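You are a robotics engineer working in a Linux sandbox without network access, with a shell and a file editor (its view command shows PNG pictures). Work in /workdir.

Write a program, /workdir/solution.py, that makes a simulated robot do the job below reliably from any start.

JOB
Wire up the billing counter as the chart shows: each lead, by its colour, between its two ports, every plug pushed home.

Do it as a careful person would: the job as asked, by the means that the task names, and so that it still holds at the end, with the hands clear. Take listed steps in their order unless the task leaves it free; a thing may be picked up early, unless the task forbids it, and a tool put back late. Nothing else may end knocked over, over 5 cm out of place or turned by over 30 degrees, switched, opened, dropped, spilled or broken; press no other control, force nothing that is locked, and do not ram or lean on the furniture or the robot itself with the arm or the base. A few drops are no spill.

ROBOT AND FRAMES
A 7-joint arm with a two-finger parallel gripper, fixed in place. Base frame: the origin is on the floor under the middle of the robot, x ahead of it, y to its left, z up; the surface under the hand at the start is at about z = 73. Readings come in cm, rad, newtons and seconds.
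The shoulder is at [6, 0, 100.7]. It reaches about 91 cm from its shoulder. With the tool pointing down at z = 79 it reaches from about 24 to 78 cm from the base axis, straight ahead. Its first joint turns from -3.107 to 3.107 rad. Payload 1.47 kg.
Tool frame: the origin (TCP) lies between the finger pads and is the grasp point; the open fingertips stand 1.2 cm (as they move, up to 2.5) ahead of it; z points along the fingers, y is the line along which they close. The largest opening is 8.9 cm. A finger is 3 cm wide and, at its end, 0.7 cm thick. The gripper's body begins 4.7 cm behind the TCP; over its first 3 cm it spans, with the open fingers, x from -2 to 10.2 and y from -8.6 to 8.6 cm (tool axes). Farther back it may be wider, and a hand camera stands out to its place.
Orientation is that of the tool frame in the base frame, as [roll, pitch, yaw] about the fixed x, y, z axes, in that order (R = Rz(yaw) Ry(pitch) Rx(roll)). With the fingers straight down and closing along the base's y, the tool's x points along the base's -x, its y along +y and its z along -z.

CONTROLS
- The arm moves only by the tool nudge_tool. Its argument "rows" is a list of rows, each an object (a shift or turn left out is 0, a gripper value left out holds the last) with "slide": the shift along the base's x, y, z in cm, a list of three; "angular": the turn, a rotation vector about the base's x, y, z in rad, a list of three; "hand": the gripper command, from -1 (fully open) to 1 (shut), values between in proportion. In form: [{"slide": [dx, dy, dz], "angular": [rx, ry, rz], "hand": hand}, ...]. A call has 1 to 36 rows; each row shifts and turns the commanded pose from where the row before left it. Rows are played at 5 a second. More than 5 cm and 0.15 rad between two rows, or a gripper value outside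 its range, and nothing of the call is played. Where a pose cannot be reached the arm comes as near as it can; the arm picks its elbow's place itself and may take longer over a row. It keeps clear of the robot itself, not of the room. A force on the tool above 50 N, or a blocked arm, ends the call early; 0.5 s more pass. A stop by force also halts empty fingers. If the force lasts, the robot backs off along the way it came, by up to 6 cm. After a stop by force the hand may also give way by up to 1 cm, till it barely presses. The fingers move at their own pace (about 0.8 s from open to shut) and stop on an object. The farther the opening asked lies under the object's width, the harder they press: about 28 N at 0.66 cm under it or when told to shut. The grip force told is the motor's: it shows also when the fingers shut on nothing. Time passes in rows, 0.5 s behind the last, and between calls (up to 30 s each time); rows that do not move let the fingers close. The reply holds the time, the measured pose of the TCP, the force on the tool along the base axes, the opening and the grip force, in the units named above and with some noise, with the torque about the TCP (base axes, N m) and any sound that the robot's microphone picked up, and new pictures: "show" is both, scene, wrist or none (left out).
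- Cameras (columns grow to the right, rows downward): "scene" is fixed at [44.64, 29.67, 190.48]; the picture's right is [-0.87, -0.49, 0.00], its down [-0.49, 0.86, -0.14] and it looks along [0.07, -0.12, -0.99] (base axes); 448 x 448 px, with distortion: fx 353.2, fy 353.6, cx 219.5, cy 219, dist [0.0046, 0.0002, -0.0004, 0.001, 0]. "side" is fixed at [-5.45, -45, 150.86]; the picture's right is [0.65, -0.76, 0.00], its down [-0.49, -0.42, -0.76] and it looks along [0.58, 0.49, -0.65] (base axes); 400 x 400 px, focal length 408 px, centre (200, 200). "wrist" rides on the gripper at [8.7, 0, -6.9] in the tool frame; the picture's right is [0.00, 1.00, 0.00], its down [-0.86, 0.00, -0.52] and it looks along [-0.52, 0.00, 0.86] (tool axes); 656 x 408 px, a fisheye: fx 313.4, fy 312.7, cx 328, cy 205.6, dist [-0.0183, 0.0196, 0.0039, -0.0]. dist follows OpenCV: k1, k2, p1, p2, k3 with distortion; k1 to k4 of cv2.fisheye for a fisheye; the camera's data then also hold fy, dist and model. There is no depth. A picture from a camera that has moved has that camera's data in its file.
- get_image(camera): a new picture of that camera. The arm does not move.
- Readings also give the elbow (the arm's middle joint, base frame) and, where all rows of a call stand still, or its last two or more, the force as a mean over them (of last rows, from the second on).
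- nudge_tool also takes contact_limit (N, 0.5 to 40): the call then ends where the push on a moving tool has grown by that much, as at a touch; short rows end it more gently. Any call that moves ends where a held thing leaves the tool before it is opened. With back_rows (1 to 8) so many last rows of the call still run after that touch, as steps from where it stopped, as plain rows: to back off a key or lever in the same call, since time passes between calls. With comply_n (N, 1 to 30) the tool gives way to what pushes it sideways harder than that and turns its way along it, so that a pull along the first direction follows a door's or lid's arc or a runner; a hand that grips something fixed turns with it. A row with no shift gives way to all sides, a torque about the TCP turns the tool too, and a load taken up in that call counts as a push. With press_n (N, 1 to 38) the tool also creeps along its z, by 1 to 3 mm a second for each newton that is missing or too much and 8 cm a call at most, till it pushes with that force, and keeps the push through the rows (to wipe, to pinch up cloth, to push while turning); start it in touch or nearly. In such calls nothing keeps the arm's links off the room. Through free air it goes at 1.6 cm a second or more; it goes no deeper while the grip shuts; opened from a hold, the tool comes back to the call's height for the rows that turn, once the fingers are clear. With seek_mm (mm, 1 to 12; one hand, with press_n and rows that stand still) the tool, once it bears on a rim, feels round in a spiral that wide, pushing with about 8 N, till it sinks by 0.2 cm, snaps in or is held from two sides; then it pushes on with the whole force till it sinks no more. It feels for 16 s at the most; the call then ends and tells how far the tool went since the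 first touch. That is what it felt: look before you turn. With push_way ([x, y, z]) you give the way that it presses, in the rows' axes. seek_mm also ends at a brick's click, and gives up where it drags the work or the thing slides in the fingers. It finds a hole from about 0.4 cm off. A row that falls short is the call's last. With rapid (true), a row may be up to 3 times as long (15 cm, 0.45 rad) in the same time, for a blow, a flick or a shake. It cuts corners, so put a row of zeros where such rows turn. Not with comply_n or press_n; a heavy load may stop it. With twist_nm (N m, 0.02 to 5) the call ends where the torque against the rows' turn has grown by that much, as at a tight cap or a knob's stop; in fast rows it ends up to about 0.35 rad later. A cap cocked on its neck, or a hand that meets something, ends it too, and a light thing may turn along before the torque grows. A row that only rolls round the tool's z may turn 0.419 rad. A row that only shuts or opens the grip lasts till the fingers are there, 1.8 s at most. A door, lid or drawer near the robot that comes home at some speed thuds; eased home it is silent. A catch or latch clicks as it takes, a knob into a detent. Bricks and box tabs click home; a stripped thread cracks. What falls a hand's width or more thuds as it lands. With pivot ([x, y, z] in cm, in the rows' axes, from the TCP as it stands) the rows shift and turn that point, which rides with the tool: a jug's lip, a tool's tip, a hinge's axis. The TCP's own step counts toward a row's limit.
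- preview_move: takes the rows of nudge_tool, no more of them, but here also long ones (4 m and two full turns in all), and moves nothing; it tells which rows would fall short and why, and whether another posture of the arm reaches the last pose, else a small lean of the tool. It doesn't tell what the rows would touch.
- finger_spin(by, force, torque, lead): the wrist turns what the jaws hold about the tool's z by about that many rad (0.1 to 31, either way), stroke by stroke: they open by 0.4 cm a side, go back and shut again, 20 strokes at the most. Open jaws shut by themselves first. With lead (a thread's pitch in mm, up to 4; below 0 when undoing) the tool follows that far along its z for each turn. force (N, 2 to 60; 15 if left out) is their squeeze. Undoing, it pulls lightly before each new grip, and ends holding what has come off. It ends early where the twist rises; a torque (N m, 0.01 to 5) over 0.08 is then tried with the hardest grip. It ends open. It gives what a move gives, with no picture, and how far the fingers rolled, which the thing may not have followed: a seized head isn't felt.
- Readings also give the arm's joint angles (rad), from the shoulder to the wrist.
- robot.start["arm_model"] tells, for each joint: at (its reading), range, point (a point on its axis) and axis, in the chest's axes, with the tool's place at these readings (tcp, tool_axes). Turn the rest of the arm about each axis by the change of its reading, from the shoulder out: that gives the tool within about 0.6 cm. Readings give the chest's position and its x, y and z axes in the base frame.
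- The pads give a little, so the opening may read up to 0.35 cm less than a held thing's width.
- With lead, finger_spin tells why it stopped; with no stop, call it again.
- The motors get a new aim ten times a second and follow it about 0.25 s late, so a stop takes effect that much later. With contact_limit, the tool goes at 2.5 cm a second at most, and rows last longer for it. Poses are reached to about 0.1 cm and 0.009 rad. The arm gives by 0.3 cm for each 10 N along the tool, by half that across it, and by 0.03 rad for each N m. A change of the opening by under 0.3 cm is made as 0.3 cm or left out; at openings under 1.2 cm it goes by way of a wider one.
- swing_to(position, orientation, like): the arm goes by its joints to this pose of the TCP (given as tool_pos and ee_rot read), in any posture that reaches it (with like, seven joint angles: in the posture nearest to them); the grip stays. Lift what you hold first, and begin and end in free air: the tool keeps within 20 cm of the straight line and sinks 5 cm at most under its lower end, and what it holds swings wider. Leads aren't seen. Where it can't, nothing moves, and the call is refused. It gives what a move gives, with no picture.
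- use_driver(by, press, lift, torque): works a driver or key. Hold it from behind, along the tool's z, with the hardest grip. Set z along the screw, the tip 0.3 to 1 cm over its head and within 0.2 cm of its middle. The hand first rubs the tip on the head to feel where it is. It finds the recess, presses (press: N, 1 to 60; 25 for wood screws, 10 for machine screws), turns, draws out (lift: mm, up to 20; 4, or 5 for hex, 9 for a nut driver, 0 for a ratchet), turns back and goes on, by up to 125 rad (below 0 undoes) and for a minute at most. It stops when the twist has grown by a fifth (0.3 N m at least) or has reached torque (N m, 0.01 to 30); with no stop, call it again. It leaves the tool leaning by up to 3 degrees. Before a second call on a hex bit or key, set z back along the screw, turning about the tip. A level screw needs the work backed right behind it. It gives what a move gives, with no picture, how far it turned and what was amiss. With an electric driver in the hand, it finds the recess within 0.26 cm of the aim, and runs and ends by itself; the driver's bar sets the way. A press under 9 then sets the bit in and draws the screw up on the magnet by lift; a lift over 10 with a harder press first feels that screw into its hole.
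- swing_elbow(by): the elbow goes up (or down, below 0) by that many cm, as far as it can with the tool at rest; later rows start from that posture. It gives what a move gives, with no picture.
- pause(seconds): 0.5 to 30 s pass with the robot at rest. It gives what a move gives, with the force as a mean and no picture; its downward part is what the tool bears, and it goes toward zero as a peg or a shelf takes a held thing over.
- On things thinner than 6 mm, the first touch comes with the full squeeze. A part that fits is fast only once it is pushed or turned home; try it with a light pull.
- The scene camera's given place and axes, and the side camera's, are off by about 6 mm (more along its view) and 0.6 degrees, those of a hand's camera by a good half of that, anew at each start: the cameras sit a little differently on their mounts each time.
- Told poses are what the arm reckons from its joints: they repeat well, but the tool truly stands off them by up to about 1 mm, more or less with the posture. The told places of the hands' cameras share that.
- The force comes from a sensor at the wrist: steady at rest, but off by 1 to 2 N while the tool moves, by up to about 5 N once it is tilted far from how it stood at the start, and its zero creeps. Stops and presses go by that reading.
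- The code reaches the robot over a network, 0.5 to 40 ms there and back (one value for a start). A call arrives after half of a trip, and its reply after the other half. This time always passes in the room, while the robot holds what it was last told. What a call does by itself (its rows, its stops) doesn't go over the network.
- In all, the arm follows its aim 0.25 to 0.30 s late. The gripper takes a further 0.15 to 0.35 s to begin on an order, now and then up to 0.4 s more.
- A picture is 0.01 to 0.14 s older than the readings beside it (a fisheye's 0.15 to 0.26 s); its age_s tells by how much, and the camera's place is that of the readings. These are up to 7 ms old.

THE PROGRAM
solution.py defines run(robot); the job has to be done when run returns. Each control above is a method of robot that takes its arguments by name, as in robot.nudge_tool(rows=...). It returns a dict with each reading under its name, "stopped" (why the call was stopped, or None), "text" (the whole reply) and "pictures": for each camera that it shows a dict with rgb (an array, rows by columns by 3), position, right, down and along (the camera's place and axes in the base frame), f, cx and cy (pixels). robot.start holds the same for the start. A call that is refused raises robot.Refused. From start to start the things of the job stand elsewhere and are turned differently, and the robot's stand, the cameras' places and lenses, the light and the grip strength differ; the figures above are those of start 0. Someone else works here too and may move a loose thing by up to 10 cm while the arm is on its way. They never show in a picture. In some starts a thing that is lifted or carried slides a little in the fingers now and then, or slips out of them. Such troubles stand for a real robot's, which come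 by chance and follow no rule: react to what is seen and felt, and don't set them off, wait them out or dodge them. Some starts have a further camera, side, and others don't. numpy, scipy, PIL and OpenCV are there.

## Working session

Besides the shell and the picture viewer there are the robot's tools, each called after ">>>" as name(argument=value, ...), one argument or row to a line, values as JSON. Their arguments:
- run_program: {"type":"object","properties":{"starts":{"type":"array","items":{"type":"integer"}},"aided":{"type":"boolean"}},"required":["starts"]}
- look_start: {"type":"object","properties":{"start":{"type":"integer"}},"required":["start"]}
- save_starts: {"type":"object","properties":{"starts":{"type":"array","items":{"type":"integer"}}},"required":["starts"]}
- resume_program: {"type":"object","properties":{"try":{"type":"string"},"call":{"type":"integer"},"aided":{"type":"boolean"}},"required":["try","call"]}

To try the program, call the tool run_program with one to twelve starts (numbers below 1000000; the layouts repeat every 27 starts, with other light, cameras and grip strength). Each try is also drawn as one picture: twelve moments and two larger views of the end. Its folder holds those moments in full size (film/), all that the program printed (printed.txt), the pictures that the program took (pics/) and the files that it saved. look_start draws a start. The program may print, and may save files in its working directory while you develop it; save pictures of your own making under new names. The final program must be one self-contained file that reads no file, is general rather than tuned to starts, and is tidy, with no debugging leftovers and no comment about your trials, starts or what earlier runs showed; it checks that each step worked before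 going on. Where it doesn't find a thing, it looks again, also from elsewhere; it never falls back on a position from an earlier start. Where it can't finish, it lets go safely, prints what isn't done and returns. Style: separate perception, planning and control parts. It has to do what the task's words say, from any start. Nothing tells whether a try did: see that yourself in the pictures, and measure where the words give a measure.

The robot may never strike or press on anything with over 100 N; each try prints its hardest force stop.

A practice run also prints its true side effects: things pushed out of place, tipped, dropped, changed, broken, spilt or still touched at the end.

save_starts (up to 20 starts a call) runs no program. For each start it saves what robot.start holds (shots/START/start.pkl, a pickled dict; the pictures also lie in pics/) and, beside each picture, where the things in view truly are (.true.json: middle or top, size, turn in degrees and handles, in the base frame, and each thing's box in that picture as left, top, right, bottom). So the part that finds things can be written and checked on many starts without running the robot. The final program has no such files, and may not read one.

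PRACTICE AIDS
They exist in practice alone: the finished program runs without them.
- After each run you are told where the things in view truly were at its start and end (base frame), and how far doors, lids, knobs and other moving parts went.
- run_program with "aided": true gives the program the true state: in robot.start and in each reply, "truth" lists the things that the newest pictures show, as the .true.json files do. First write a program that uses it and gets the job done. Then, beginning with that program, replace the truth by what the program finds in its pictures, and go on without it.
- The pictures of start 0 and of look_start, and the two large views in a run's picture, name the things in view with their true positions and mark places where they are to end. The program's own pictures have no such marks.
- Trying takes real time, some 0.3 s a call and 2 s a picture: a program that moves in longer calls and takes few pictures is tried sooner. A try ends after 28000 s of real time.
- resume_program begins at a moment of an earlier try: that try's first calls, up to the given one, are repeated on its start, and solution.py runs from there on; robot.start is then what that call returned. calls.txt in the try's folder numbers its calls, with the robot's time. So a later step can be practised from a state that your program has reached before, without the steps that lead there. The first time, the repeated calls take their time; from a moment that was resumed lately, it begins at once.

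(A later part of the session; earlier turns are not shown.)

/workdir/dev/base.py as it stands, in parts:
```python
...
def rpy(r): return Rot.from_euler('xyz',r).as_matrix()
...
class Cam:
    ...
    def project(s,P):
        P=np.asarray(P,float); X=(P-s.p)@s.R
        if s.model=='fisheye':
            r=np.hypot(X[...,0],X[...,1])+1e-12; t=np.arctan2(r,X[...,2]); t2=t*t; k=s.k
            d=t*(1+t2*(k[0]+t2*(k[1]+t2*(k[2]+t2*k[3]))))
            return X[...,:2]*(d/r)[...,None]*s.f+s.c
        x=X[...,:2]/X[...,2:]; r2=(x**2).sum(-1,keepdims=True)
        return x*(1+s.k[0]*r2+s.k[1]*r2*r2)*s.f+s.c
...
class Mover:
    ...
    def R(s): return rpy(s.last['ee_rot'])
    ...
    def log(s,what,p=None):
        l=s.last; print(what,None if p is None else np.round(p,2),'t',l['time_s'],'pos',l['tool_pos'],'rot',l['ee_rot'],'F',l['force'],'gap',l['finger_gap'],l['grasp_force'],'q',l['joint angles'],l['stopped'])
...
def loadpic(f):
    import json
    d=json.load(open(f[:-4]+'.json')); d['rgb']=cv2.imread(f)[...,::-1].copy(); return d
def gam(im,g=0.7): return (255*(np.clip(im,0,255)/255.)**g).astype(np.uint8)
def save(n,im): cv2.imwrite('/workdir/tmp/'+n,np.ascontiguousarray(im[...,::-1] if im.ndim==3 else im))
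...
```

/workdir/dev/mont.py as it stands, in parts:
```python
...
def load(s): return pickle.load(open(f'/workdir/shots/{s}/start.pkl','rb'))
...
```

View /workdir/tmp/s.png

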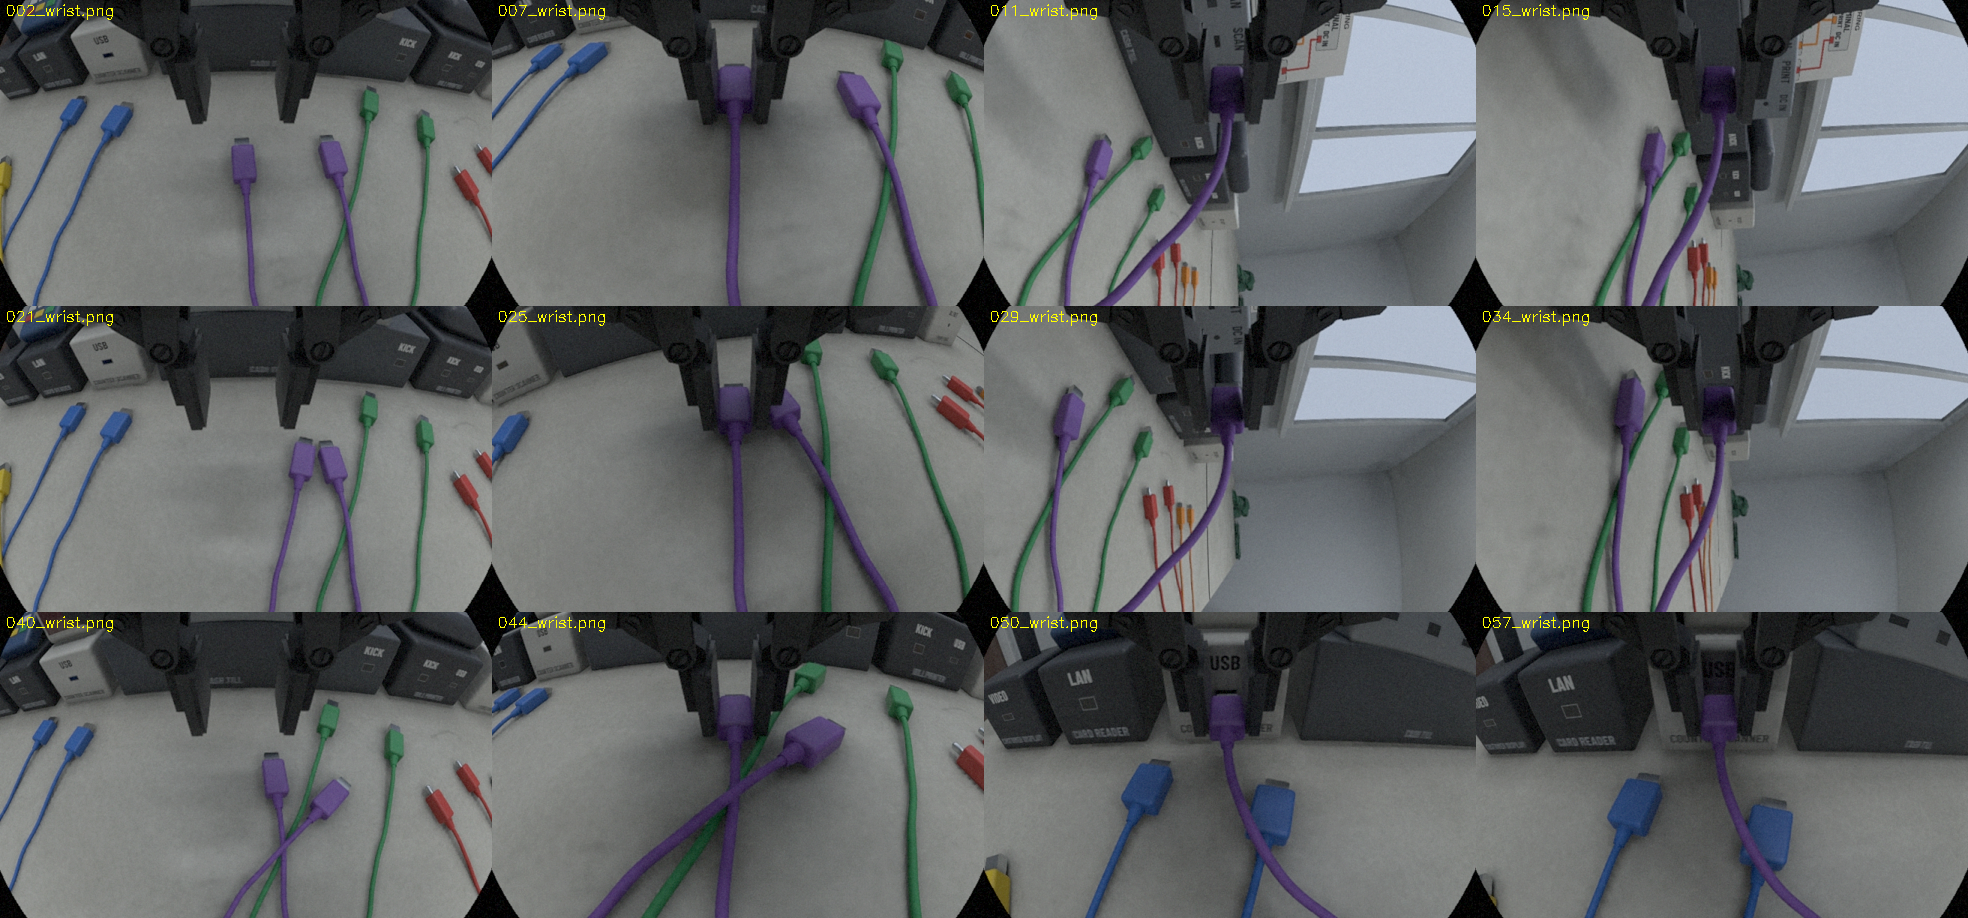

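```bash
cd /workdir; cat > dev/col.py <<'E'
import sys,glob,json; sys.path.insert(0,'/workdir/dev')
from base import *; from mont import load
np.set_printoptions(precision=2,suppress=True,linewidth=200)
from collections import defaultdict
H=defaultdict(list); sizes=defaultdict(set)
for s in range(40):
    d=load(s); c=Cam(d['pictures']['wrist']); R=rpy(d['ee_rot']); 
    im=c.rgb.astype(float)
    tr=json.load(open(f'shots/{s}/pics/000_wrist.true.json'))['things']
    pts=[t for t in tr if 'plug' in t['name']]
    P=np.array([t['centre'] for t in pts]); mid=P.mean(0)
    uv=c.project(mid+np.random.uniform(-12,12,(500,3))*[1,1,0]-[0,0,.6]).astype(int); uv=uv[(uv>0).all(1)&(uv<[655,407]).all(1)]
    px=im[uv[:,1],uv[:,0]]; w=np.median(px[px.sum(1)>np.percentile(px.sum(1),50)],0)
    noise=np.std(im-cv2.GaussianBlur(im,(0,0),1.5),axis=(0,1))
    if s<14: print(s,np.round(R.T@(c.p-d['tool_pos']),2),np.round(R.T@c.R[:,2],3),w,w/w.mean(),noise)
    for t in pts:
        sizes[t['name']].add(tuple(t['size']))
        uv=c.project(t['centre']).astype(int)
        if not (5<uv[0]<650 and 5<uv[1]<400): continue
        p=im[uv[1]-5:uv[1]+6,uv[0]-5:uv[0]+6].reshape(-1,3)/w; ch=p.max(1)-p.min(1); p=p[ch>np.percentile(ch,80)].mean(0)
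        if p.max()-p.min()<0.15: continue
        hsv=cv2.cvtColor(p[None,None].astype(np.float32),cv2.COLOR_RGB2HSV)[0,0]; H[t['name']].append([(hsv[0]+30)%360-30,hsv[1],hsv[2]])
for k,v in H.items(): print(k,len(v),sizes[k],np.percentile(v,[0,5,50,95,100],axis=0).T)
E
python3 dev/col.py
cat > dev/fing.py <<'E'
import sys,glob,json,itertools; sys.path.insert(0,'/workdir/dev')
from base import *
h=np.array([-0.047,-0.001,0.363,-0.002,-0.004,0.012])
fs=sorted(glob.glob('runs/004_start0/pics/*wrist.png'))[-10:]
out=[]
for k,gap in [(2,1.82),(4,3.6),(7,8.88),(0,0)]:
    c=Cam(loadpic(fs[k])); c.p=c.p+c.R@h[:3]; c.R=c.R@cv2.Rodrigues(h[3:])[0]
    p=np.array([49.96,20.05,79.95]); R=rpy([3.135,0.003,-3.137])
    g=gap/2; zt=-2.99+math.sqrt(5.5**2-(g-.9)**2)
    im=gam(cv2.resize(c.rgb,None,fx=2,fy=2),0.5)
    for s in(-1,1):
      for (x,y,z) in [((-1.5,1.5),(g,g+.6),(zt-1.8,zt)),((-1.5,1.5),(g,g+1.25),(zt-4,zt-1.8)),((-1.9,1.9),(g+.3,g+1.9),(zt-5.4,zt-3.8)),((-1.5,1.5),(g+.3,g+3.4),(zt-7,zt-5.3))]:
        P=np.array(list(itertools.product(x,y,z)))*[1,s,1]; uv=c.project(P@R.T+p)*2+.5
        cv2.polylines(im,[cv2.convexHull(uv.astype(np.int32))],True,(255,255,0))
    out.append(im[::-1,::-1][:400,156:-156])
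save('fing.png',np.vstack([np.hstack(out[:2]),np.hstack(out[2:])]))
E
python3 dev/fing.py
```

```text
0 [ 8.72 -0.05 -6.96] [-0.52 -0.    0.86] [120. 123. 121.] [0.99 1.01 1.  ] [4.35 4.42 4.32]
1 [ 8.64  0.08 -6.93] [-0.52  0.    0.86] [136. 140. 138.] [0.99 1.01 1.  ] [4.37 4.49 4.43]
2 [ 8.62  0.03 -6.97] [-0.52  0.    0.86] [141. 136. 122.] [1.06 1.02 0.92] [6.02 6.   5.73]
3 [ 8.74  0.   -6.98] [-0.52  0.    0.86] [131. 128. 111.] [1.06 1.04 0.9 ] [6.05 6.11 5.83]
4 [ 8.72 -0.08 -6.95] [-0.52 -0.    0.86] [140.  139.  126.5] [1.04 1.03 0.94] [4.17 4.25 4.13]
5 [ 8.57 -0.07 -6.72] [-0.52 -0.    0.86] [136. 141. 138.] [0.98 1.02 1.  ] [6.3  6.38 6.27]
6 [ 8.59  0.02 -6.96] [-0.52  0.    0.86] [133. 136. 133.] [0.99 1.01 0.99] [6.29 6.41 6.31]
7 [ 8.72  0.03 -6.95] [-0.52  0.    0.86] [120. 124. 120.] [0.99 1.02 0.99] [5.22 5.29 5.17]
8 [ 8.6  -0.04 -6.96] [-0.52 -0.    0.86] [146. 148. 144.] [1.   1.01 0.99] [6.61 6.66 6.57]
9 [ 8.75 -0.09 -6.95] [-0.52  0.    0.86] [151. 154. 150.] [1.   1.02 0.99] [3.65 3.69 3.61]
10 [ 8.67 -0.08 -6.95] [-0.52  0.    0.85] [122. 123. 118.] [1.01 1.02 0.98] [6.14 6.2  6.09]
11 [ 8.65 -0.04 -6.95] [-0.52 -0.    0.86] [114. 114. 105.] [1.03 1.03 0.95] [4.77 4.8  4.65]
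12 [ 8.67 -0.05 -6.96] [-0.52 -0.    0.86] [112. 108.  97.] [1.06 1.02 0.92] [8.29 8.25 8.08]
13 [ 8.59 -0.   -6.98] [-0.52  0.    0.86] [168.  171.  161.5] [1.01 1.02 0.97] [6.25 6.26 6.02]
yellow plug 66 {(1.7, 1.5, 5.3)} [[46.27 47.27 48.36 49.29 49.79]
 [ 0.64  0.7   0.77  0.82  0.83]
 [ 0.94  1.04  1.13  1.23  1.28]]
blue plug 77 {(2.2, 1.3, 4.9)} [[221.24 221.41 222.24 223.55 223.89]
 [  0.57   0.6    0.7    0.75   0.76]
 [  0.88   1.02   1.07   1.18   1.23]]
purple plug 79 {(1.8, 1.2, 4.9)} [[258.31 260.79 262.15 263.81 264.4 ]
 [  0.42   0.46   0.51   0.56   0.57]
 [  0.81   0.86   1.     1.07   1.1 ]]
green plug 80 {(1.7, 1.5, 5.3)} [[140.81 141.39 143.38 145.73 146.29]
 [  0.42   0.43   0.5    0.54   0.58]
 [  0.69   0.73   0.82   0.92   0.96]]
red plug 80 {(1.4, 1.4, 5.0)} [[-3.71 -2.7  -0.77  0.75  1.55]
 [ 0.51  0.55  0.6   0.65  0.69]
 [ 0.71  0.88  1.06  1.22  1.33]]
```

View /workdir/tmp/fing.png

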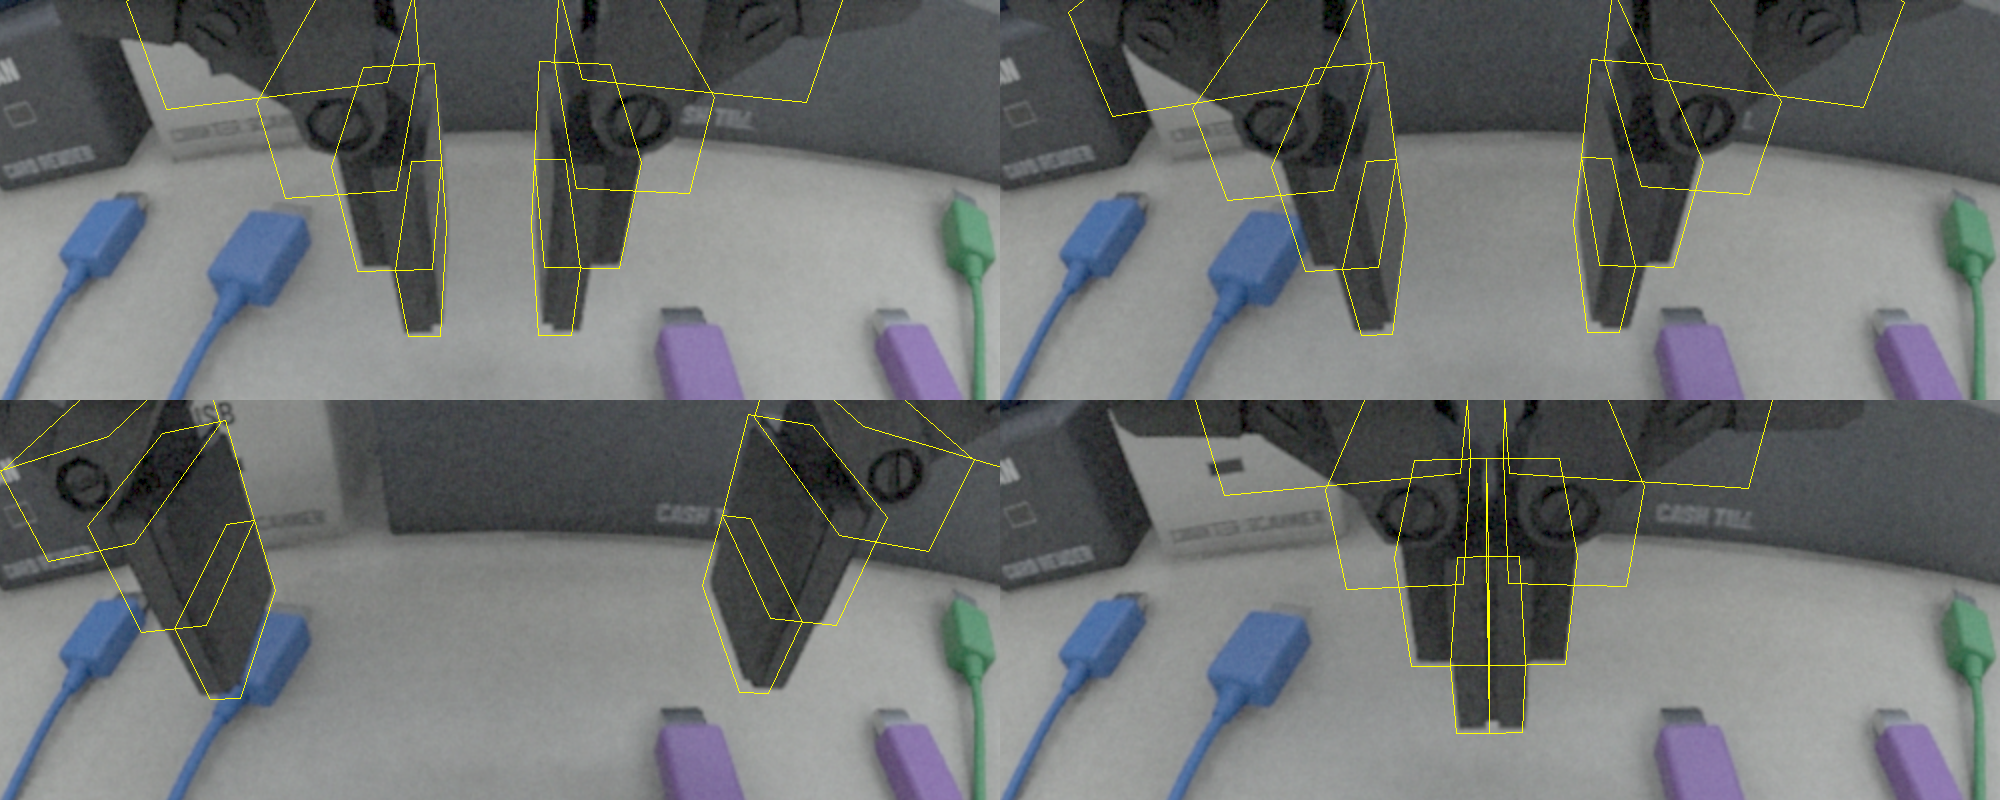

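```bash
mkdir -p /workdir/src; cd /workdir; cat > src/1_geometry.py <<'E'
"""Wire up the billing counter as its chart shows.

Lengths are in cm, angles in rad and forces in N.  The file has five parts:
geometry, perception, planning, control and the job itself.
"""
import itertools
import math
from dataclasses import dataclass, field, replace

import cv2
import numpy as np
from scipy import ndimage
from scipy.optimize import least_squares, linear_sum_assignment
from scipy.spatial import cKDTree
from scipy.spatial.transform import Rotation

# =============================================================================
# Geometry: frames, cameras and the shapes of the hand and the plugs
# =============================================================================

UP = np.array([0.0, 0.0, 1.0])
NOMINAL_TABLE_Z = 73.0
FULL_GAP = 8.9
FINGER_HALF_WIDTH = 1.5
BODY_LENGTH = 3.0
BOOT_LENGTH = 1.0
CORD_RADIUS = 0.2


class Trouble(Exception):
    """A step did not work; the message says which."""


@dataclass(frozen=True)
class Kind:
    """A type of connector: its plug's body and nose, and its port's opening."""
    name: str
    width: float
    height: float
    nose: float
    opening: tuple
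    round: bool = False


KINDS = (
    Kind("video", 2.2, 1.3, 0.9, (1.50, 0.55)),
    Kind("USB", 1.8, 1.2, 0.9, (1.30, 0.55)),
    Kind("modular", 1.7, 1.5, 1.3, (1.27, 0.87)),
    Kind("DC", 1.4, 1.4, 1.0, (0.65, 0.65), round=True),
)


def wrap(angle):
    return (angle + math.pi) % (2 * math.pi) - math.pi


def turn(rotation_vector):
    return cv2.Rodrigues(np.asarray(rotation_vector, float))[0]


def ahead(heading):
    return np.array([math.cos(heading), math.sin(heading), 0.0])


def leftward(heading):
    return ahead(heading + math.pi / 2)


def heading_of(vector):
    return math.atan2(vector[1], vector[0])


def level_axes(heading, pitch=0.0, roll=0.0):
    """Axes (forward, left, up) of a thing; a positive pitch lifts its front."""
    return turn(UP * heading) @ turn([0, -pitch, 0]) @ turn([roll, 0, 0])


def tool_axes(heading, tilt, roll=0.0):
    """The tool's axes with the fingers down, tilted forward, the camera behind."""
    return level_axes(heading, 0.0, roll) @ turn([0, -tilt, 0]) @ np.diag([-1.0, 1.0, -1.0])


def fingertip_depth(gap):
    """How far the fingertips stand ahead of the TCP; the fingers ride on links."""
    return math.sqrt(5.5 ** 2 - (gap / 2 - 0.9) ** 2) - 2.99


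def finger_boxes(gap):
    """Boxes (low corner, high corner) in the tool frame that hold both fingers."""
    tip, half = fingertip_depth(gap), gap / 2
    boxes = []
    for width, near, far, top, foot in ((1.5, 0.0, 0.6, 1.8, 0.0), (1.5, 0.0, 1.25, 4.0, 1.8),
                                        (1.8, 0.3, 1.9, 5.4, 4.1), (1.5, 0.3, 3.4, 7.5, 5.4)):
        boxes.append(([-width, half + near, tip - top], [width, half + far, tip - foot]))
        boxes.append(([-width, -half - far, tip - top], [width, -half - near, tip - foot]))
    return np.array(boxes)


def box_points(low, high, spacing):
    """A grid of points that fills a box, its faces included."""
    axes = [np.linspace(a, b, int((b - a) / spacing) + 2) for a, b in zip(low, high)]
    return np.stack(np.meshgrid(*axes), -1).reshape(-1, 3)


@dataclass(frozen=True)
class Row:
    """The plane of the devices' fronts.  Its coordinates are (into it, left, height)."""
    heading: float
    distance: float
    table_z: float = NOMINAL_TABLE_Z

    @property
    def axes(self):
        return level_axes(self.heading)

    def to_base(self, point):
        return (np.asarray(point, float) + [self.distance, 0, self.table_z]) @ self.axes.T

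    def to_row(self, point):
        return np.asarray(point, float) @ self.axes - [self.distance, 0, self.table_z]


@dataclass(frozen=True)
class View:
    """A picture with its camera and, for the hand's camera, the state of the hand."""
    rgb: np.ndarray
    position: np.ndarray
    axes: np.ndarray
    focal: np.ndarray
    centre: np.ndarray
    distortion: np.ndarray
    fisheye: bool
    hand: tuple = None

    @classmethod
    def of(cls, picture, hand=None):
        axes = np.column_stack([picture["right"], picture["down"], picture["along"]])
        return cls(picture["rgb"], np.array(picture["position"], float),
                   Rotation.from_matrix(axes).as_matrix(),
                   np.array([picture["f"], picture.get("fy", picture["f"])]),
                   np.array([picture["cx"], picture["cy"]]),
                   np.array(picture.get("dist", np.zeros(5)), float),
                   picture.get("model") == "fisheye", hand)

    def mounted(self, error):
        """The view with its camera shifted and turned by error, in its own axes."""
        return replace(self, position=self.position + self.axes @ error[:3],
                       axes=self.axes @ turn(error[3:]))

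    def _stretch(self, square):
        k = self.distortion
        if self.fisheye:
            return 1 + square * (k[0] + square * (k[1] + square * (k[2] + square * k[3])))
        return 1 + square * (k[0] + square * k[1])

    def project(self, points):
        local = (np.asarray(points, float) - self.position) @ self.axes
        side = np.hypot(local[..., 0], local[..., 1]) + 1e-9
        angle = np.minimum(np.arctan2(side, local[..., 2]), 1.5)
        radius = angle if self.fisheye else np.tan(angle)
        scale = radius * self._stretch(radius ** 2) / side
        return local[..., :2] * scale[..., None] * self.focal + self.centre

    def rays(self, pixels):
        flat = (np.asarray(pixels, float) - self.centre) / self.focal
        seen = np.linalg.norm(flat, axis=-1) + 1e-9
        radius = seen
        for _ in range(6):
            radius = seen / self._stretch(radius ** 2)
        angle = radius if self.fisheye else np.arctan(radius)
        across = flat * (np.sin(angle) / seen)[..., None]
        return np.concatenate([across, np.cos(angle)[..., None]], -1) @ self.axes.T

    def at_height(self, pixels, z):
        rays = self.rays(pixels)
        return self.position + rays * ((z - self.position[2]) / np.minimum(rays[..., 2], -1e-3))[..., None]

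    def sample(self, image, points):
        """The values of a picture-sized image where a 2-D array of points is seen."""
        pixels = self.project(points).astype(np.float32)
        return cv2.remap(image, pixels[..., 0], pixels[..., 1], cv2.INTER_LINEAR)


def plane_grid(origin, right, down, size, step):
    """Points of a plane, as rows by columns, from its top left corner."""
    columns, rows = (np.arange(round(length / step) + 1) * step for length in size)
    return origin + rows[:, None, None] * down + columns[None, :, None] * right
E
cat > src/2_perception.py <<'E'


# =============================================================================
# Perception: colours, the row of devices, its ports, the chart and the plugs
# =============================================================================

HUES = {"red": 359, "orange": 25, "yellow": 48, "green": 143, "blue": 222, "purple": 263}


def grey(view):
    return view.rgb.astype(np.float32).mean(2)


def blur(image, sigma):
    return cv2.GaussianBlur(image, (0, 0), sigma)


def open_pixels(view, margin=4):
    """1 where the picture shows the room, 0 on the fingers and outside the lens."""
    height, width = view.rgb.shape[:2]
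    mask = np.zeros((height, width), np.uint8)
    mask[1:-1, 1:-1] = 1
    if view.fisheye:
        columns, rows = np.meshgrid(np.arange(width), np.arange(height))
        mask[np.hypot(columns - view.centre[0], rows - view.centre[1]) > 1.04 * view.focal[0]] = 0
    if view.hand:
        position, axes, gap = view.hand
        for low, high in finger_boxes(gap):
            pixels = view.project(box_points(low, high, 1.0) @ axes.T + position)
            cv2.fillConvexPoly(mask, cv2.convexHull(np.round(pixels).astype(np.int32)), 0)
    return cv2.erode(mask, np.ones((2 * margin + 1,) * 2, np.uint8)).astype(np.float32)


def balanced(view):
    """The picture divided by its white, which is taken from its grey parts."""
    image = view.rgb.astype(np.float32)
    pixels = blur(image, 1.5)[::4, ::4].reshape(-1, 3)
    top = pixels.max(1)
    plain = pixels[(top - pixels.min(1) < 0.25 * top) & (top > 30) & (top < 245)]
    bright = plain[plain.sum(1) >= np.median(plain.sum(1))]
    return image / np.median(bright, axis=0)


def colour_masks(view, sigma=0.8):
    """For each lead colour, 1 where the picture shows it."""
    hue, saturation, value = cv2.split(cv2.cvtColor(blur(balanced(view), sigma), cv2.COLOR_RGB2HSV))
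    vivid = (saturation > 0.3) & (saturation * value > 0.11)
    apart = np.abs((hue[..., None] - np.float32(list(HUES.values())) + 180) % 360 - 180)
    nearest = np.where(vivid & (apart.min(2) < 22), apart.argmin(2), -1)
    return {name: (nearest == index).astype(np.float32) for index, name in enumerate(HUES)}


# --- the row of devices ------------------------------------------------------

def find_row(views, shoulder):
    """The line where the light counter meets the dark devices, and the middle of it."""
    step, reach = 0.5, 100.0
    corner = np.array([shoulder[0] - reach, shoulder[1] - reach, NOMINAL_TABLE_Z])
    grid = plane_grid(corner, ahead(0), leftward(0), (2 * reach, 2 * reach), step)
    edges = []
    for view in views:
        light = view.sample(blur(balanced(view).max(2), 0.7), grid)
        known = cv2.erode(view.sample(open_pixels(view), grid), np.ones((5, 5))) > 0.99
        level = blur(np.log(light + 0.05), 1.0)
        down, right = np.gradient(level)
        rows, columns = np.nonzero(known & (np.hypot(down, right) > 0.06))
        fall = -np.column_stack([right[rows, columns], down[rows, columns]])
        fall /= np.linalg.norm(fall, axis=1, keepdims=True)

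        def beside(distance):
            where = [rows + fall[:, 1] * distance / step, columns + fall[:, 0] * distance / step]
            return ndimage.map_coordinates(light, where, order=1)

        counter = np.min([beside(-d) for d in (1.5, 3.0)], axis=0)
        device = np.max([beside(d) for d in (1.5, 2.5, 3.5)], axis=0)
        keep = (counter > 0.55) & (device < 0.62 * counter)
        edges.append(np.column_stack([grid[rows, columns, :2], fall])[keep])
    edges = np.vstack(edges)
    best = None
    for heading in np.radians(np.arange(-120, 120, 1.0)):
        forward = ahead(heading)[:2]
        points = edges[edges[:, 2:] @ forward > 0.95, :2]
        depth = (points - shoulder[:2]) @ forward
        votes = np.convolve(np.histogram(depth, np.arange(38, 78, 0.5))[0], np.ones(4), "same")
        if best is None or votes.max() > best[0]:
            best = votes.max(), heading, points[np.abs(depth - 38 - 0.5 * votes.argmax()) < 1.5]
    votes, heading, points = best
    if votes < 100:
        return None
    middle = np.median(points @ leftward(heading)[:2])
    return Row(heading, float(np.median(points @ ahead(heading)[:2]))), float(middle)
E
cat > dev/build.sh <<'E'
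#!/bin/bash
cd /workdir; cat src/[1-9]*.py > dev/sol.py; cp dev/sol.py solution.py
for f in "$@"; do cat $f >> solution.py; done
E
chmod +x dev/build.sh; dev/build.sh
cat > dev/t_row.py <<'E'
import sys,time; sys.path.insert(0,'/workdir/dev')
from sol import *; from mont import load; from base import save,gam,rpy
out=[];rows={}
for s in range(40):
    d=load(s); hand=(np.array(d['tool_pos']),rpy(d['ee_rot']),d['finger_gap'])
    V={k:View.of(p,hand if k=='wrist' else None) for k,p in d['pictures'].items()}
    sh=np.array([6,0,100.7]); txt=''
    for ks in (['scene'],['wrist'],['scene','wrist']):
        r=find_row([V[k] for k in ks],sh)
        txt+=' | None' if r is None else f' | {math.degrees(r[0].heading):6.1f} {r[0].distance-sh@ahead(r[0].heading):6.1f} {r[1]-sh@leftward(r[0].heading):6.1f}'
    print(s,txt); row,mid=r; rows[s]=r
    g=plane_grid(row.to_base([15,mid+60,0]),-leftward(row.heading),-ahead(row.heading),(120,55),0.25)
    im=gam(V['side'].sample(V['side'].rgb,g)); im[60,::3]=255,0,0; out.append(im)
save('rows.png',np.vstack([np.hstack(out[i:i+4]) for i in range(0,28,4)]))
import pickle; pickle.dump({s:(r[0].heading,r[0].distance,r[1]) for s,r in rows.items()},open('/workdir/tmp/rows.pkl','wb'))
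E
time python3 dev/t_row.py
```

```text
0  |    0.0   55.0   23.8 |    1.0   55.7    7.3 |    0.0   55.5   12.0
1  |    0.0   55.0    6.0 |    0.0   55.5   16.0 |    0.0   55.5   16.0
2  |    0.0   54.5    5.0 |    0.0   55.0    4.5 |    0.0   55.0    5.5
3  |    0.0   50.5   11.0 |    0.0   49.5   12.5 |    0.0   50.0   12.3
4  |   90.0   69.5  -41.5 |    0.0   50.0   10.8 |    0.0   50.0   10.8
5  |   46.0   61.6   -8.8 |   45.0   61.2   -3.5 |   45.0   61.2   -2.1
6  |    0.0   54.5  -19.0 |    0.0   55.0   -1.5 |    0.0   55.0   -1.5
7  |   45.0   61.9   29.7 |   45.0   62.6    2.8 |   45.0   62.2    3.7
8  |    0.0   55.0   21.5 |    0.0   55.5    7.0 |    0.0   55.5    6.0
9  |    1.0   55.6    5.5 |    0.0   55.5   13.5 |    1.0   55.7   10.8
10  |   -1.0   53.8   16.4 |    0.0   55.0   12.0 |    0.0   55.0   15.5
11  |   -1.0   48.4   19.8 |    0.0   50.5    6.5 |    0.0   50.0   10.5
12  |   45.0   62.2    8.1 |   45.0   61.2    5.3 |   44.0   61.5    6.7
13  |    0.0   51.0   -8.0 |    0.0   51.0    0.5 |    0.0   51.0    0.0
14  |   44.0   62.0   19.3 |   45.0   62.2    7.4 |   45.0   62.2    7.8
15  |   45.0   62.9   32.2 |   45.0   61.9    2.3 |   45.0   62.2    2.1
16  |    0.0   50.0   -4.5 |    0.0   50.0    4.8 |    0.0   50.0    2.0
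17  |    1.0   55.1   23.8 |    0.0   55.0   11.0 |    0.0   55.0   13.0
18  |   45.0   60.8   11.7 |   46.0   61.6    2.1 |   45.0   61.2    7.4
19  |    0.0   50.5    9.0 |    0.0   50.5    4.5 |    0.0   50.5    6.3
20  |   46.0   61.6    9.9 |   45.0   62.6    8.8 |   45.0   61.9    9.9
21  |    1.0   52.2   -9.4 |    0.0   50.0   17.0 |    2.0   50.7   -5.8
22  |    0.0   56.5   15.0 |    0.0   55.0    0.5 |    0.0   55.5    3.0
23  |    0.0   55.5   -6.5 |    0.0   55.0    8.5 |    0.0   55.5    7.3
24  |    0.0   60.0   -5.2 |    0.0   60.5   -2.0 |    0.0   60.5   -2.5
25  |    0.0   49.0    9.5 |    0.0   50.5   -5.7 |    0.0   50.0   -4.5
26  |    1.0   55.2   10.0 |    0.0   55.5    1.5 |    0.0   55.5    2.5
27  |    0.0   55.0    9.3 |    0.0   55.5   12.5 |    0.0   55.0   12.0
28  |    0.0   54.0    3.5 |    0.0   55.5   15.5 |    0.0   55.0   18.5
29  |    0.0   56.0   32.3 |    0.0   55.5    3.8 |    0.0   55.5    6.8
30  |    0.0   51.0   16.3 |    0.0   49.5   16.0 |    0.0   50.0   18.5
31  |   90.0   70.0  -47.0 |   -1.0   50.0   11.4 |    0.0   50.5   10.0
32  |   45.0   61.9   -0.7 |   45.0   61.9   -4.6 |   45.0   61.9   -3.2
33  |  -12.0   40.5   45.2 |    0.0   54.5   -1.5 |    0.0   55.0   -2.0
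34  |   45.0   63.3   -2.1 |   45.0   61.9   -0.7 |   45.0   62.6   -2.3
35  |    0.0   54.0   31.0 |    0.0   55.0    3.8 |    0.0   54.5    5.8
36  |    1.0   55.3   18.3 |    0.0   54.5    6.5 |    0.0   55.0   12.5
37  |    0.0   55.0   24.0 |    0.0   55.5   13.5 |    0.0   55.5   16.0
38  |    0.0   49.5   17.0 |    0.0   50.0    6.5 |    0.0   50.0    8.0
39  |   45.0   63.3  -12.7 |   45.0   61.9    2.1 |   45.0   62.2    1.1
real	0m10.269s
user	0m8.983s
sys	0m1.704s
```

```bash
cd /workdir; ls; cat src/1_geometry.py; cat src/2_perception.py; cat dev/build.sh
```

```text
dev
pics
runs
shots
solution.py
src
start0
tmp
"""Wire up the billing counter as its chart shows.

Lengths are in cm, angles in rad and forces in N.  The file has five parts:
geometry, perception, planning, control and the job itself.
"""
import itertools
import math
from dataclasses import dataclass, field, replace

import cv2
import numpy as np
from scipy import ndimage
from scipy.optimize import least_squares, linear_sum_assignment
from scipy.spatial import cKDTree
from scipy.spatial.transform import Rotation

# =============================================================================
# Geometry: frames, cameras and the shapes of the hand and the plugs
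# =============================================================================

UP = np.array([0.0, 0.0, 1.0])
NOMINAL_TABLE_Z = 73.0
FULL_GAP = 8.9
FINGER_HALF_WIDTH = 1.5
BODY_LENGTH = 3.0
BOOT_LENGTH = 1.0
CORD_RADIUS = 0.2


class Trouble(Exception):
    """A step did not work; the message says which."""


@dataclass(frozen=True)
class Kind:
    """A type of connector: its plug's body and nose, and its port's opening."""
    name: str
    width: float
    height: float
    nose: float
    opening: tuple
    round: bool = False


KINDS = (
    Kind("video", 2.2, 1.3, 0.9, (1.50, 0.55)),
    Kind("USB", 1.8, 1.2, 0.9, (1.30, 0.55)),
    Kind("modular", 1.7, 1.5, 1.3, (1.27, 0.87)),
    Kind("DC", 1.4, 1.4, 1.0, (0.65, 0.65), round=True),
)


def wrap(angle):
    return (angle + math.pi) % (2 * math.pi) - math.pi


def turn(rotation_vector):
    return cv2.Rodrigues(np.asarray(rotation_vector, float))[0]


def ahead(heading):
    return np.array([math.cos(heading), math.sin(heading), 0.0])


def leftward(heading):
    return ahead(heading + math.pi / 2)


def heading_of(vector):
    return math.atan2(vector[1], vector[0])


def level_axes(heading, pitch=0.0, roll=0.0):
    """Axes (forward, left, up) of a thing; a positive pitch lifts its front."""
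    return turn(UP * heading) @ turn([0, -pitch, 0]) @ turn([roll, 0, 0])


def tool_axes(heading, tilt, roll=0.0):
    """The tool's axes with the fingers down, tilted forward, the camera behind."""
    return level_axes(heading, 0.0, roll) @ turn([0, -tilt, 0]) @ np.diag([-1.0, 1.0, -1.0])


def fingertip_depth(gap):
    """How far the fingertips stand ahead of the TCP; the fingers ride on links."""
    return math.sqrt(5.5 ** 2 - (gap / 2 - 0.9) ** 2) - 2.99


def finger_boxes(gap):
    """Boxes (low corner, high corner) in the tool frame that hold both fingers."""
    tip, half = fingertip_depth(gap), gap / 2
    boxes = []
    for width, near, far, top, foot in ((1.5, 0.0, 0.6, 1.8, 0.0), (1.5, 0.0, 1.25, 4.0, 1.8),
                                        (1.8, 0.3, 1.9, 5.4, 4.1), (1.5, 0.3, 3.4, 7.5, 5.4)):
        boxes.append(([-width, half + near, tip - top], [width, half + far, tip - foot]))
        boxes.append(([-width, -half - far, tip - top], [width, -half - near, tip - foot]))
    return np.array(boxes)


def box_points(low, high, spacing):
    """A grid of points that fills a box, its faces included."""
    axes = [np.linspace(a, b, int((b - a) / spacing) + 2) for a, b in zip(low, high)]
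    return np.stack(np.meshgrid(*axes), -1).reshape(-1, 3)


@dataclass(frozen=True)
class Row:
    """The plane of the devices' fronts.  Its coordinates are (into it, left, height)."""
    heading: float
    distance: float
    table_z: float = NOMINAL_TABLE_Z

    @property
    def axes(self):
        return level_axes(self.heading)

    def to_base(self, point):
        return (np.asarray(point, float) + [self.distance, 0, self.table_z]) @ self.axes.T

    def to_row(self, point):
        return np.asarray(point, float) @ self.axes - [self.distance, 0, self.table_z]


@dataclass(frozen=True)
class View:
    """A picture with its camera and, for the hand's camera, the state of the hand."""
    rgb: np.ndarray
    position: np.ndarray
    axes: np.ndarray
    focal: np.ndarray
    centre: np.ndarray
    distortion: np.ndarray
    fisheye: bool
    hand: tuple = None

    @classmethod
    def of(cls, picture, hand=None):
        axes = np.column_stack([picture["right"], picture["down"], picture["along"]])
        return cls(picture["rgb"], np.array(picture["position"], float),
                   Rotation.from_matrix(axes).as_matrix(),
                   np.array([picture["f"], picture.get("fy", picture["f"])]),
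                   np.array([picture["cx"], picture["cy"]]),
                   np.array(picture.get("dist", np.zeros(5)), float),
                   picture.get("model") == "fisheye", hand)

    def mounted(self, error):
        """The view with its camera shifted and turned by error, in its own axes."""
        return replace(self, position=self.position + self.axes @ error[:3],
                       axes=self.axes @ turn(error[3:]))

    def _stretch(self, square):
        k = self.distortion
        if self.fisheye:
            return 1 + square * (k[0] + square * (k[1] + square * (k[2] + square * k[3])))
        return 1 + square * (k[0] + square * k[1])

    def project(self, points):
        local = (np.asarray(points, float) - self.position) @ self.axes
        side = np.hypot(local[..., 0], local[..., 1]) + 1e-9
        angle = np.minimum(np.arctan2(side, local[..., 2]), 1.5)
        radius = angle if self.fisheye else np.tan(angle)
        scale = radius * self._stretch(radius ** 2) / side
        return local[..., :2] * scale[..., None] * self.focal + self.centre

    def rays(self, pixels):
        flat = (np.asarray(pixels, float) - self.centre) / self.focal
        seen = np.linalg.norm(flat, axis=-1) + 1e-9
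        radius = seen
        for _ in range(6):
            radius = seen / self._stretch(radius ** 2)
        angle = radius if self.fisheye else np.arctan(radius)
        across = flat * (np.sin(angle) / seen)[..., None]
        return np.concatenate([across, np.cos(angle)[..., None]], -1) @ self.axes.T

    def at_height(self, pixels, z):
        rays = self.rays(pixels)
        return self.position + rays * ((z - self.position[2]) / np.minimum(rays[..., 2], -1e-3))[..., None]

    def sample(self, image, points):
        """The values of a picture-sized image where a 2-D array of points is seen."""
        pixels = self.project(points).astype(np.float32)
        return cv2.remap(image, pixels[..., 0], pixels[..., 1], cv2.INTER_LINEAR)


def plane_grid(origin, right, down, size, step):
    """Points of a plane, as rows by columns, from its top left corner."""
    columns, rows = (np.arange(round(length / step) + 1) * step for length in size)
    return origin + rows[:, None, None] * down + columns[None, :, None] * right


# =============================================================================
# Perception: colours, the row of devices, its ports, the chart and the plugs
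# =============================================================================

HUES = {"red": 359, "orange": 25, "yellow": 48, "green": 143, "blue": 222, "purple": 263}


def grey(view):
    return view.rgb.astype(np.float32).mean(2)


def blur(image, sigma):
    return cv2.GaussianBlur(image, (0, 0), sigma)


def open_pixels(view, margin=4):
    """1 where the picture shows the room, 0 on the fingers and outside the lens."""
    height, width = view.rgb.shape[:2]
    mask = np.zeros((height, width), np.uint8)
    mask[1:-1, 1:-1] = 1
    if view.fisheye:
        columns, rows = np.meshgrid(np.arange(width), np.arange(height))
        mask[np.hypot(columns - view.centre[0], rows - view.centre[1]) > 1.04 * view.focal[0]] = 0
    if view.hand:
        position, axes, gap = view.hand
        for low, high in finger_boxes(gap):
            pixels = view.project(box_points(low, high, 1.0) @ axes.T + position)
            cv2.fillConvexPoly(mask, cv2.convexHull(np.round(pixels).astype(np.int32)), 0)
    return cv2.erode(mask, np.ones((2 * margin + 1,) * 2, np.uint8)).astype(np.float32)


def balanced(view):
    """The picture divided by its white, which is taken from its grey parts."""
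    image = view.rgb.astype(np.float32)
    pixels = blur(image, 1.5)[::4, ::4].reshape(-1, 3)
    top = pixels.max(1)
    plain = pixels[(top - pixels.min(1) < 0.25 * top) & (top > 30) & (top < 245)]
    bright = plain[plain.sum(1) >= np.median(plain.sum(1))]
    return image / np.median(bright, axis=0)


def colour_masks(view, sigma=0.8):
    """For each lead colour, 1 where the picture shows it."""
    hue, saturation, value = cv2.split(cv2.cvtColor(blur(balanced(view), sigma), cv2.COLOR_RGB2HSV))
    vivid = (saturation > 0.3) & (saturation * value > 0.11)
    apart = np.abs((hue[..., None] - np.float32(list(HUES.values())) + 180) % 360 - 180)
    nearest = np.where(vivid & (apart.min(2) < 22), apart.argmin(2), -1)
    return {name: (nearest == index).astype(np.float32) for index, name in enumerate(HUES)}


# --- the row of devices ------------------------------------------------------

def find_row(views, shoulder):
    """The line where the light counter meets the dark devices, and the middle of it."""
    step, reach = 0.5, 100.0
    corner = np.array([shoulder[0] - reach, shoulder[1] - reach, NOMINAL_TABLE_Z])
    grid = plane_grid(corner, ahead(0), leftward(0), (2 * reach, 2 * reach), step)
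    edges = []
    for view in views:
        light = view.sample(blur(balanced(view).max(2), 0.7), grid)
        known = cv2.erode(view.sample(open_pixels(view), grid), np.ones((5, 5))) > 0.99
        level = blur(np.log(light + 0.05), 1.0)
        down, right = np.gradient(level)
        rows, columns = np.nonzero(known & (np.hypot(down, right) > 0.06))
        fall = -np.column_stack([right[rows, columns], down[rows, columns]])
        fall /= np.linalg.norm(fall, axis=1, keepdims=True)

        def beside(distance):
            where = [rows + fall[:, 1] * distance / step, columns + fall[:, 0] * distance / step]
            return ndimage.map_coordinates(light, where, order=1)

        counter = np.min([beside(-d) for d in (1.5, 3.0)], axis=0)
        device = np.max([beside(d) for d in (1.5, 2.5, 3.5)], axis=0)
        keep = (counter > 0.55) & (device < 0.62 * counter)
        edges.append(np.column_stack([grid[rows, columns, :2], fall])[keep])
    edges = np.vstack(edges)
    best = None
    for heading in np.radians(np.arange(-120, 120, 1.0)):
        forward = ahead(heading)[:2]
        points = edges[edges[:, 2:] @ forward > 0.95, :2]
        depth = (points - shoulder[:2]) @ forward
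        votes = np.convolve(np.histogram(depth, np.arange(38, 78, 0.5))[0], np.ones(4), "same")
        if best is None or votes.max() > best[0]:
            best = votes.max(), heading, points[np.abs(depth - 38 - 0.5 * votes.argmax()) < 1.5]
    votes, heading, points = best
    if votes < 100:
        return None
    middle = np.median(points @ leftward(heading)[:2])
    return Row(heading, float(np.median(points @ ahead(heading)[:2]))), float(middle)
#!/bin/bash
cd /workdir; cat src/[1-9]*.py > dev/sol.py; cp dev/sol.py solution.py
for f in "$@"; do cat $f >> solution.py; done
```

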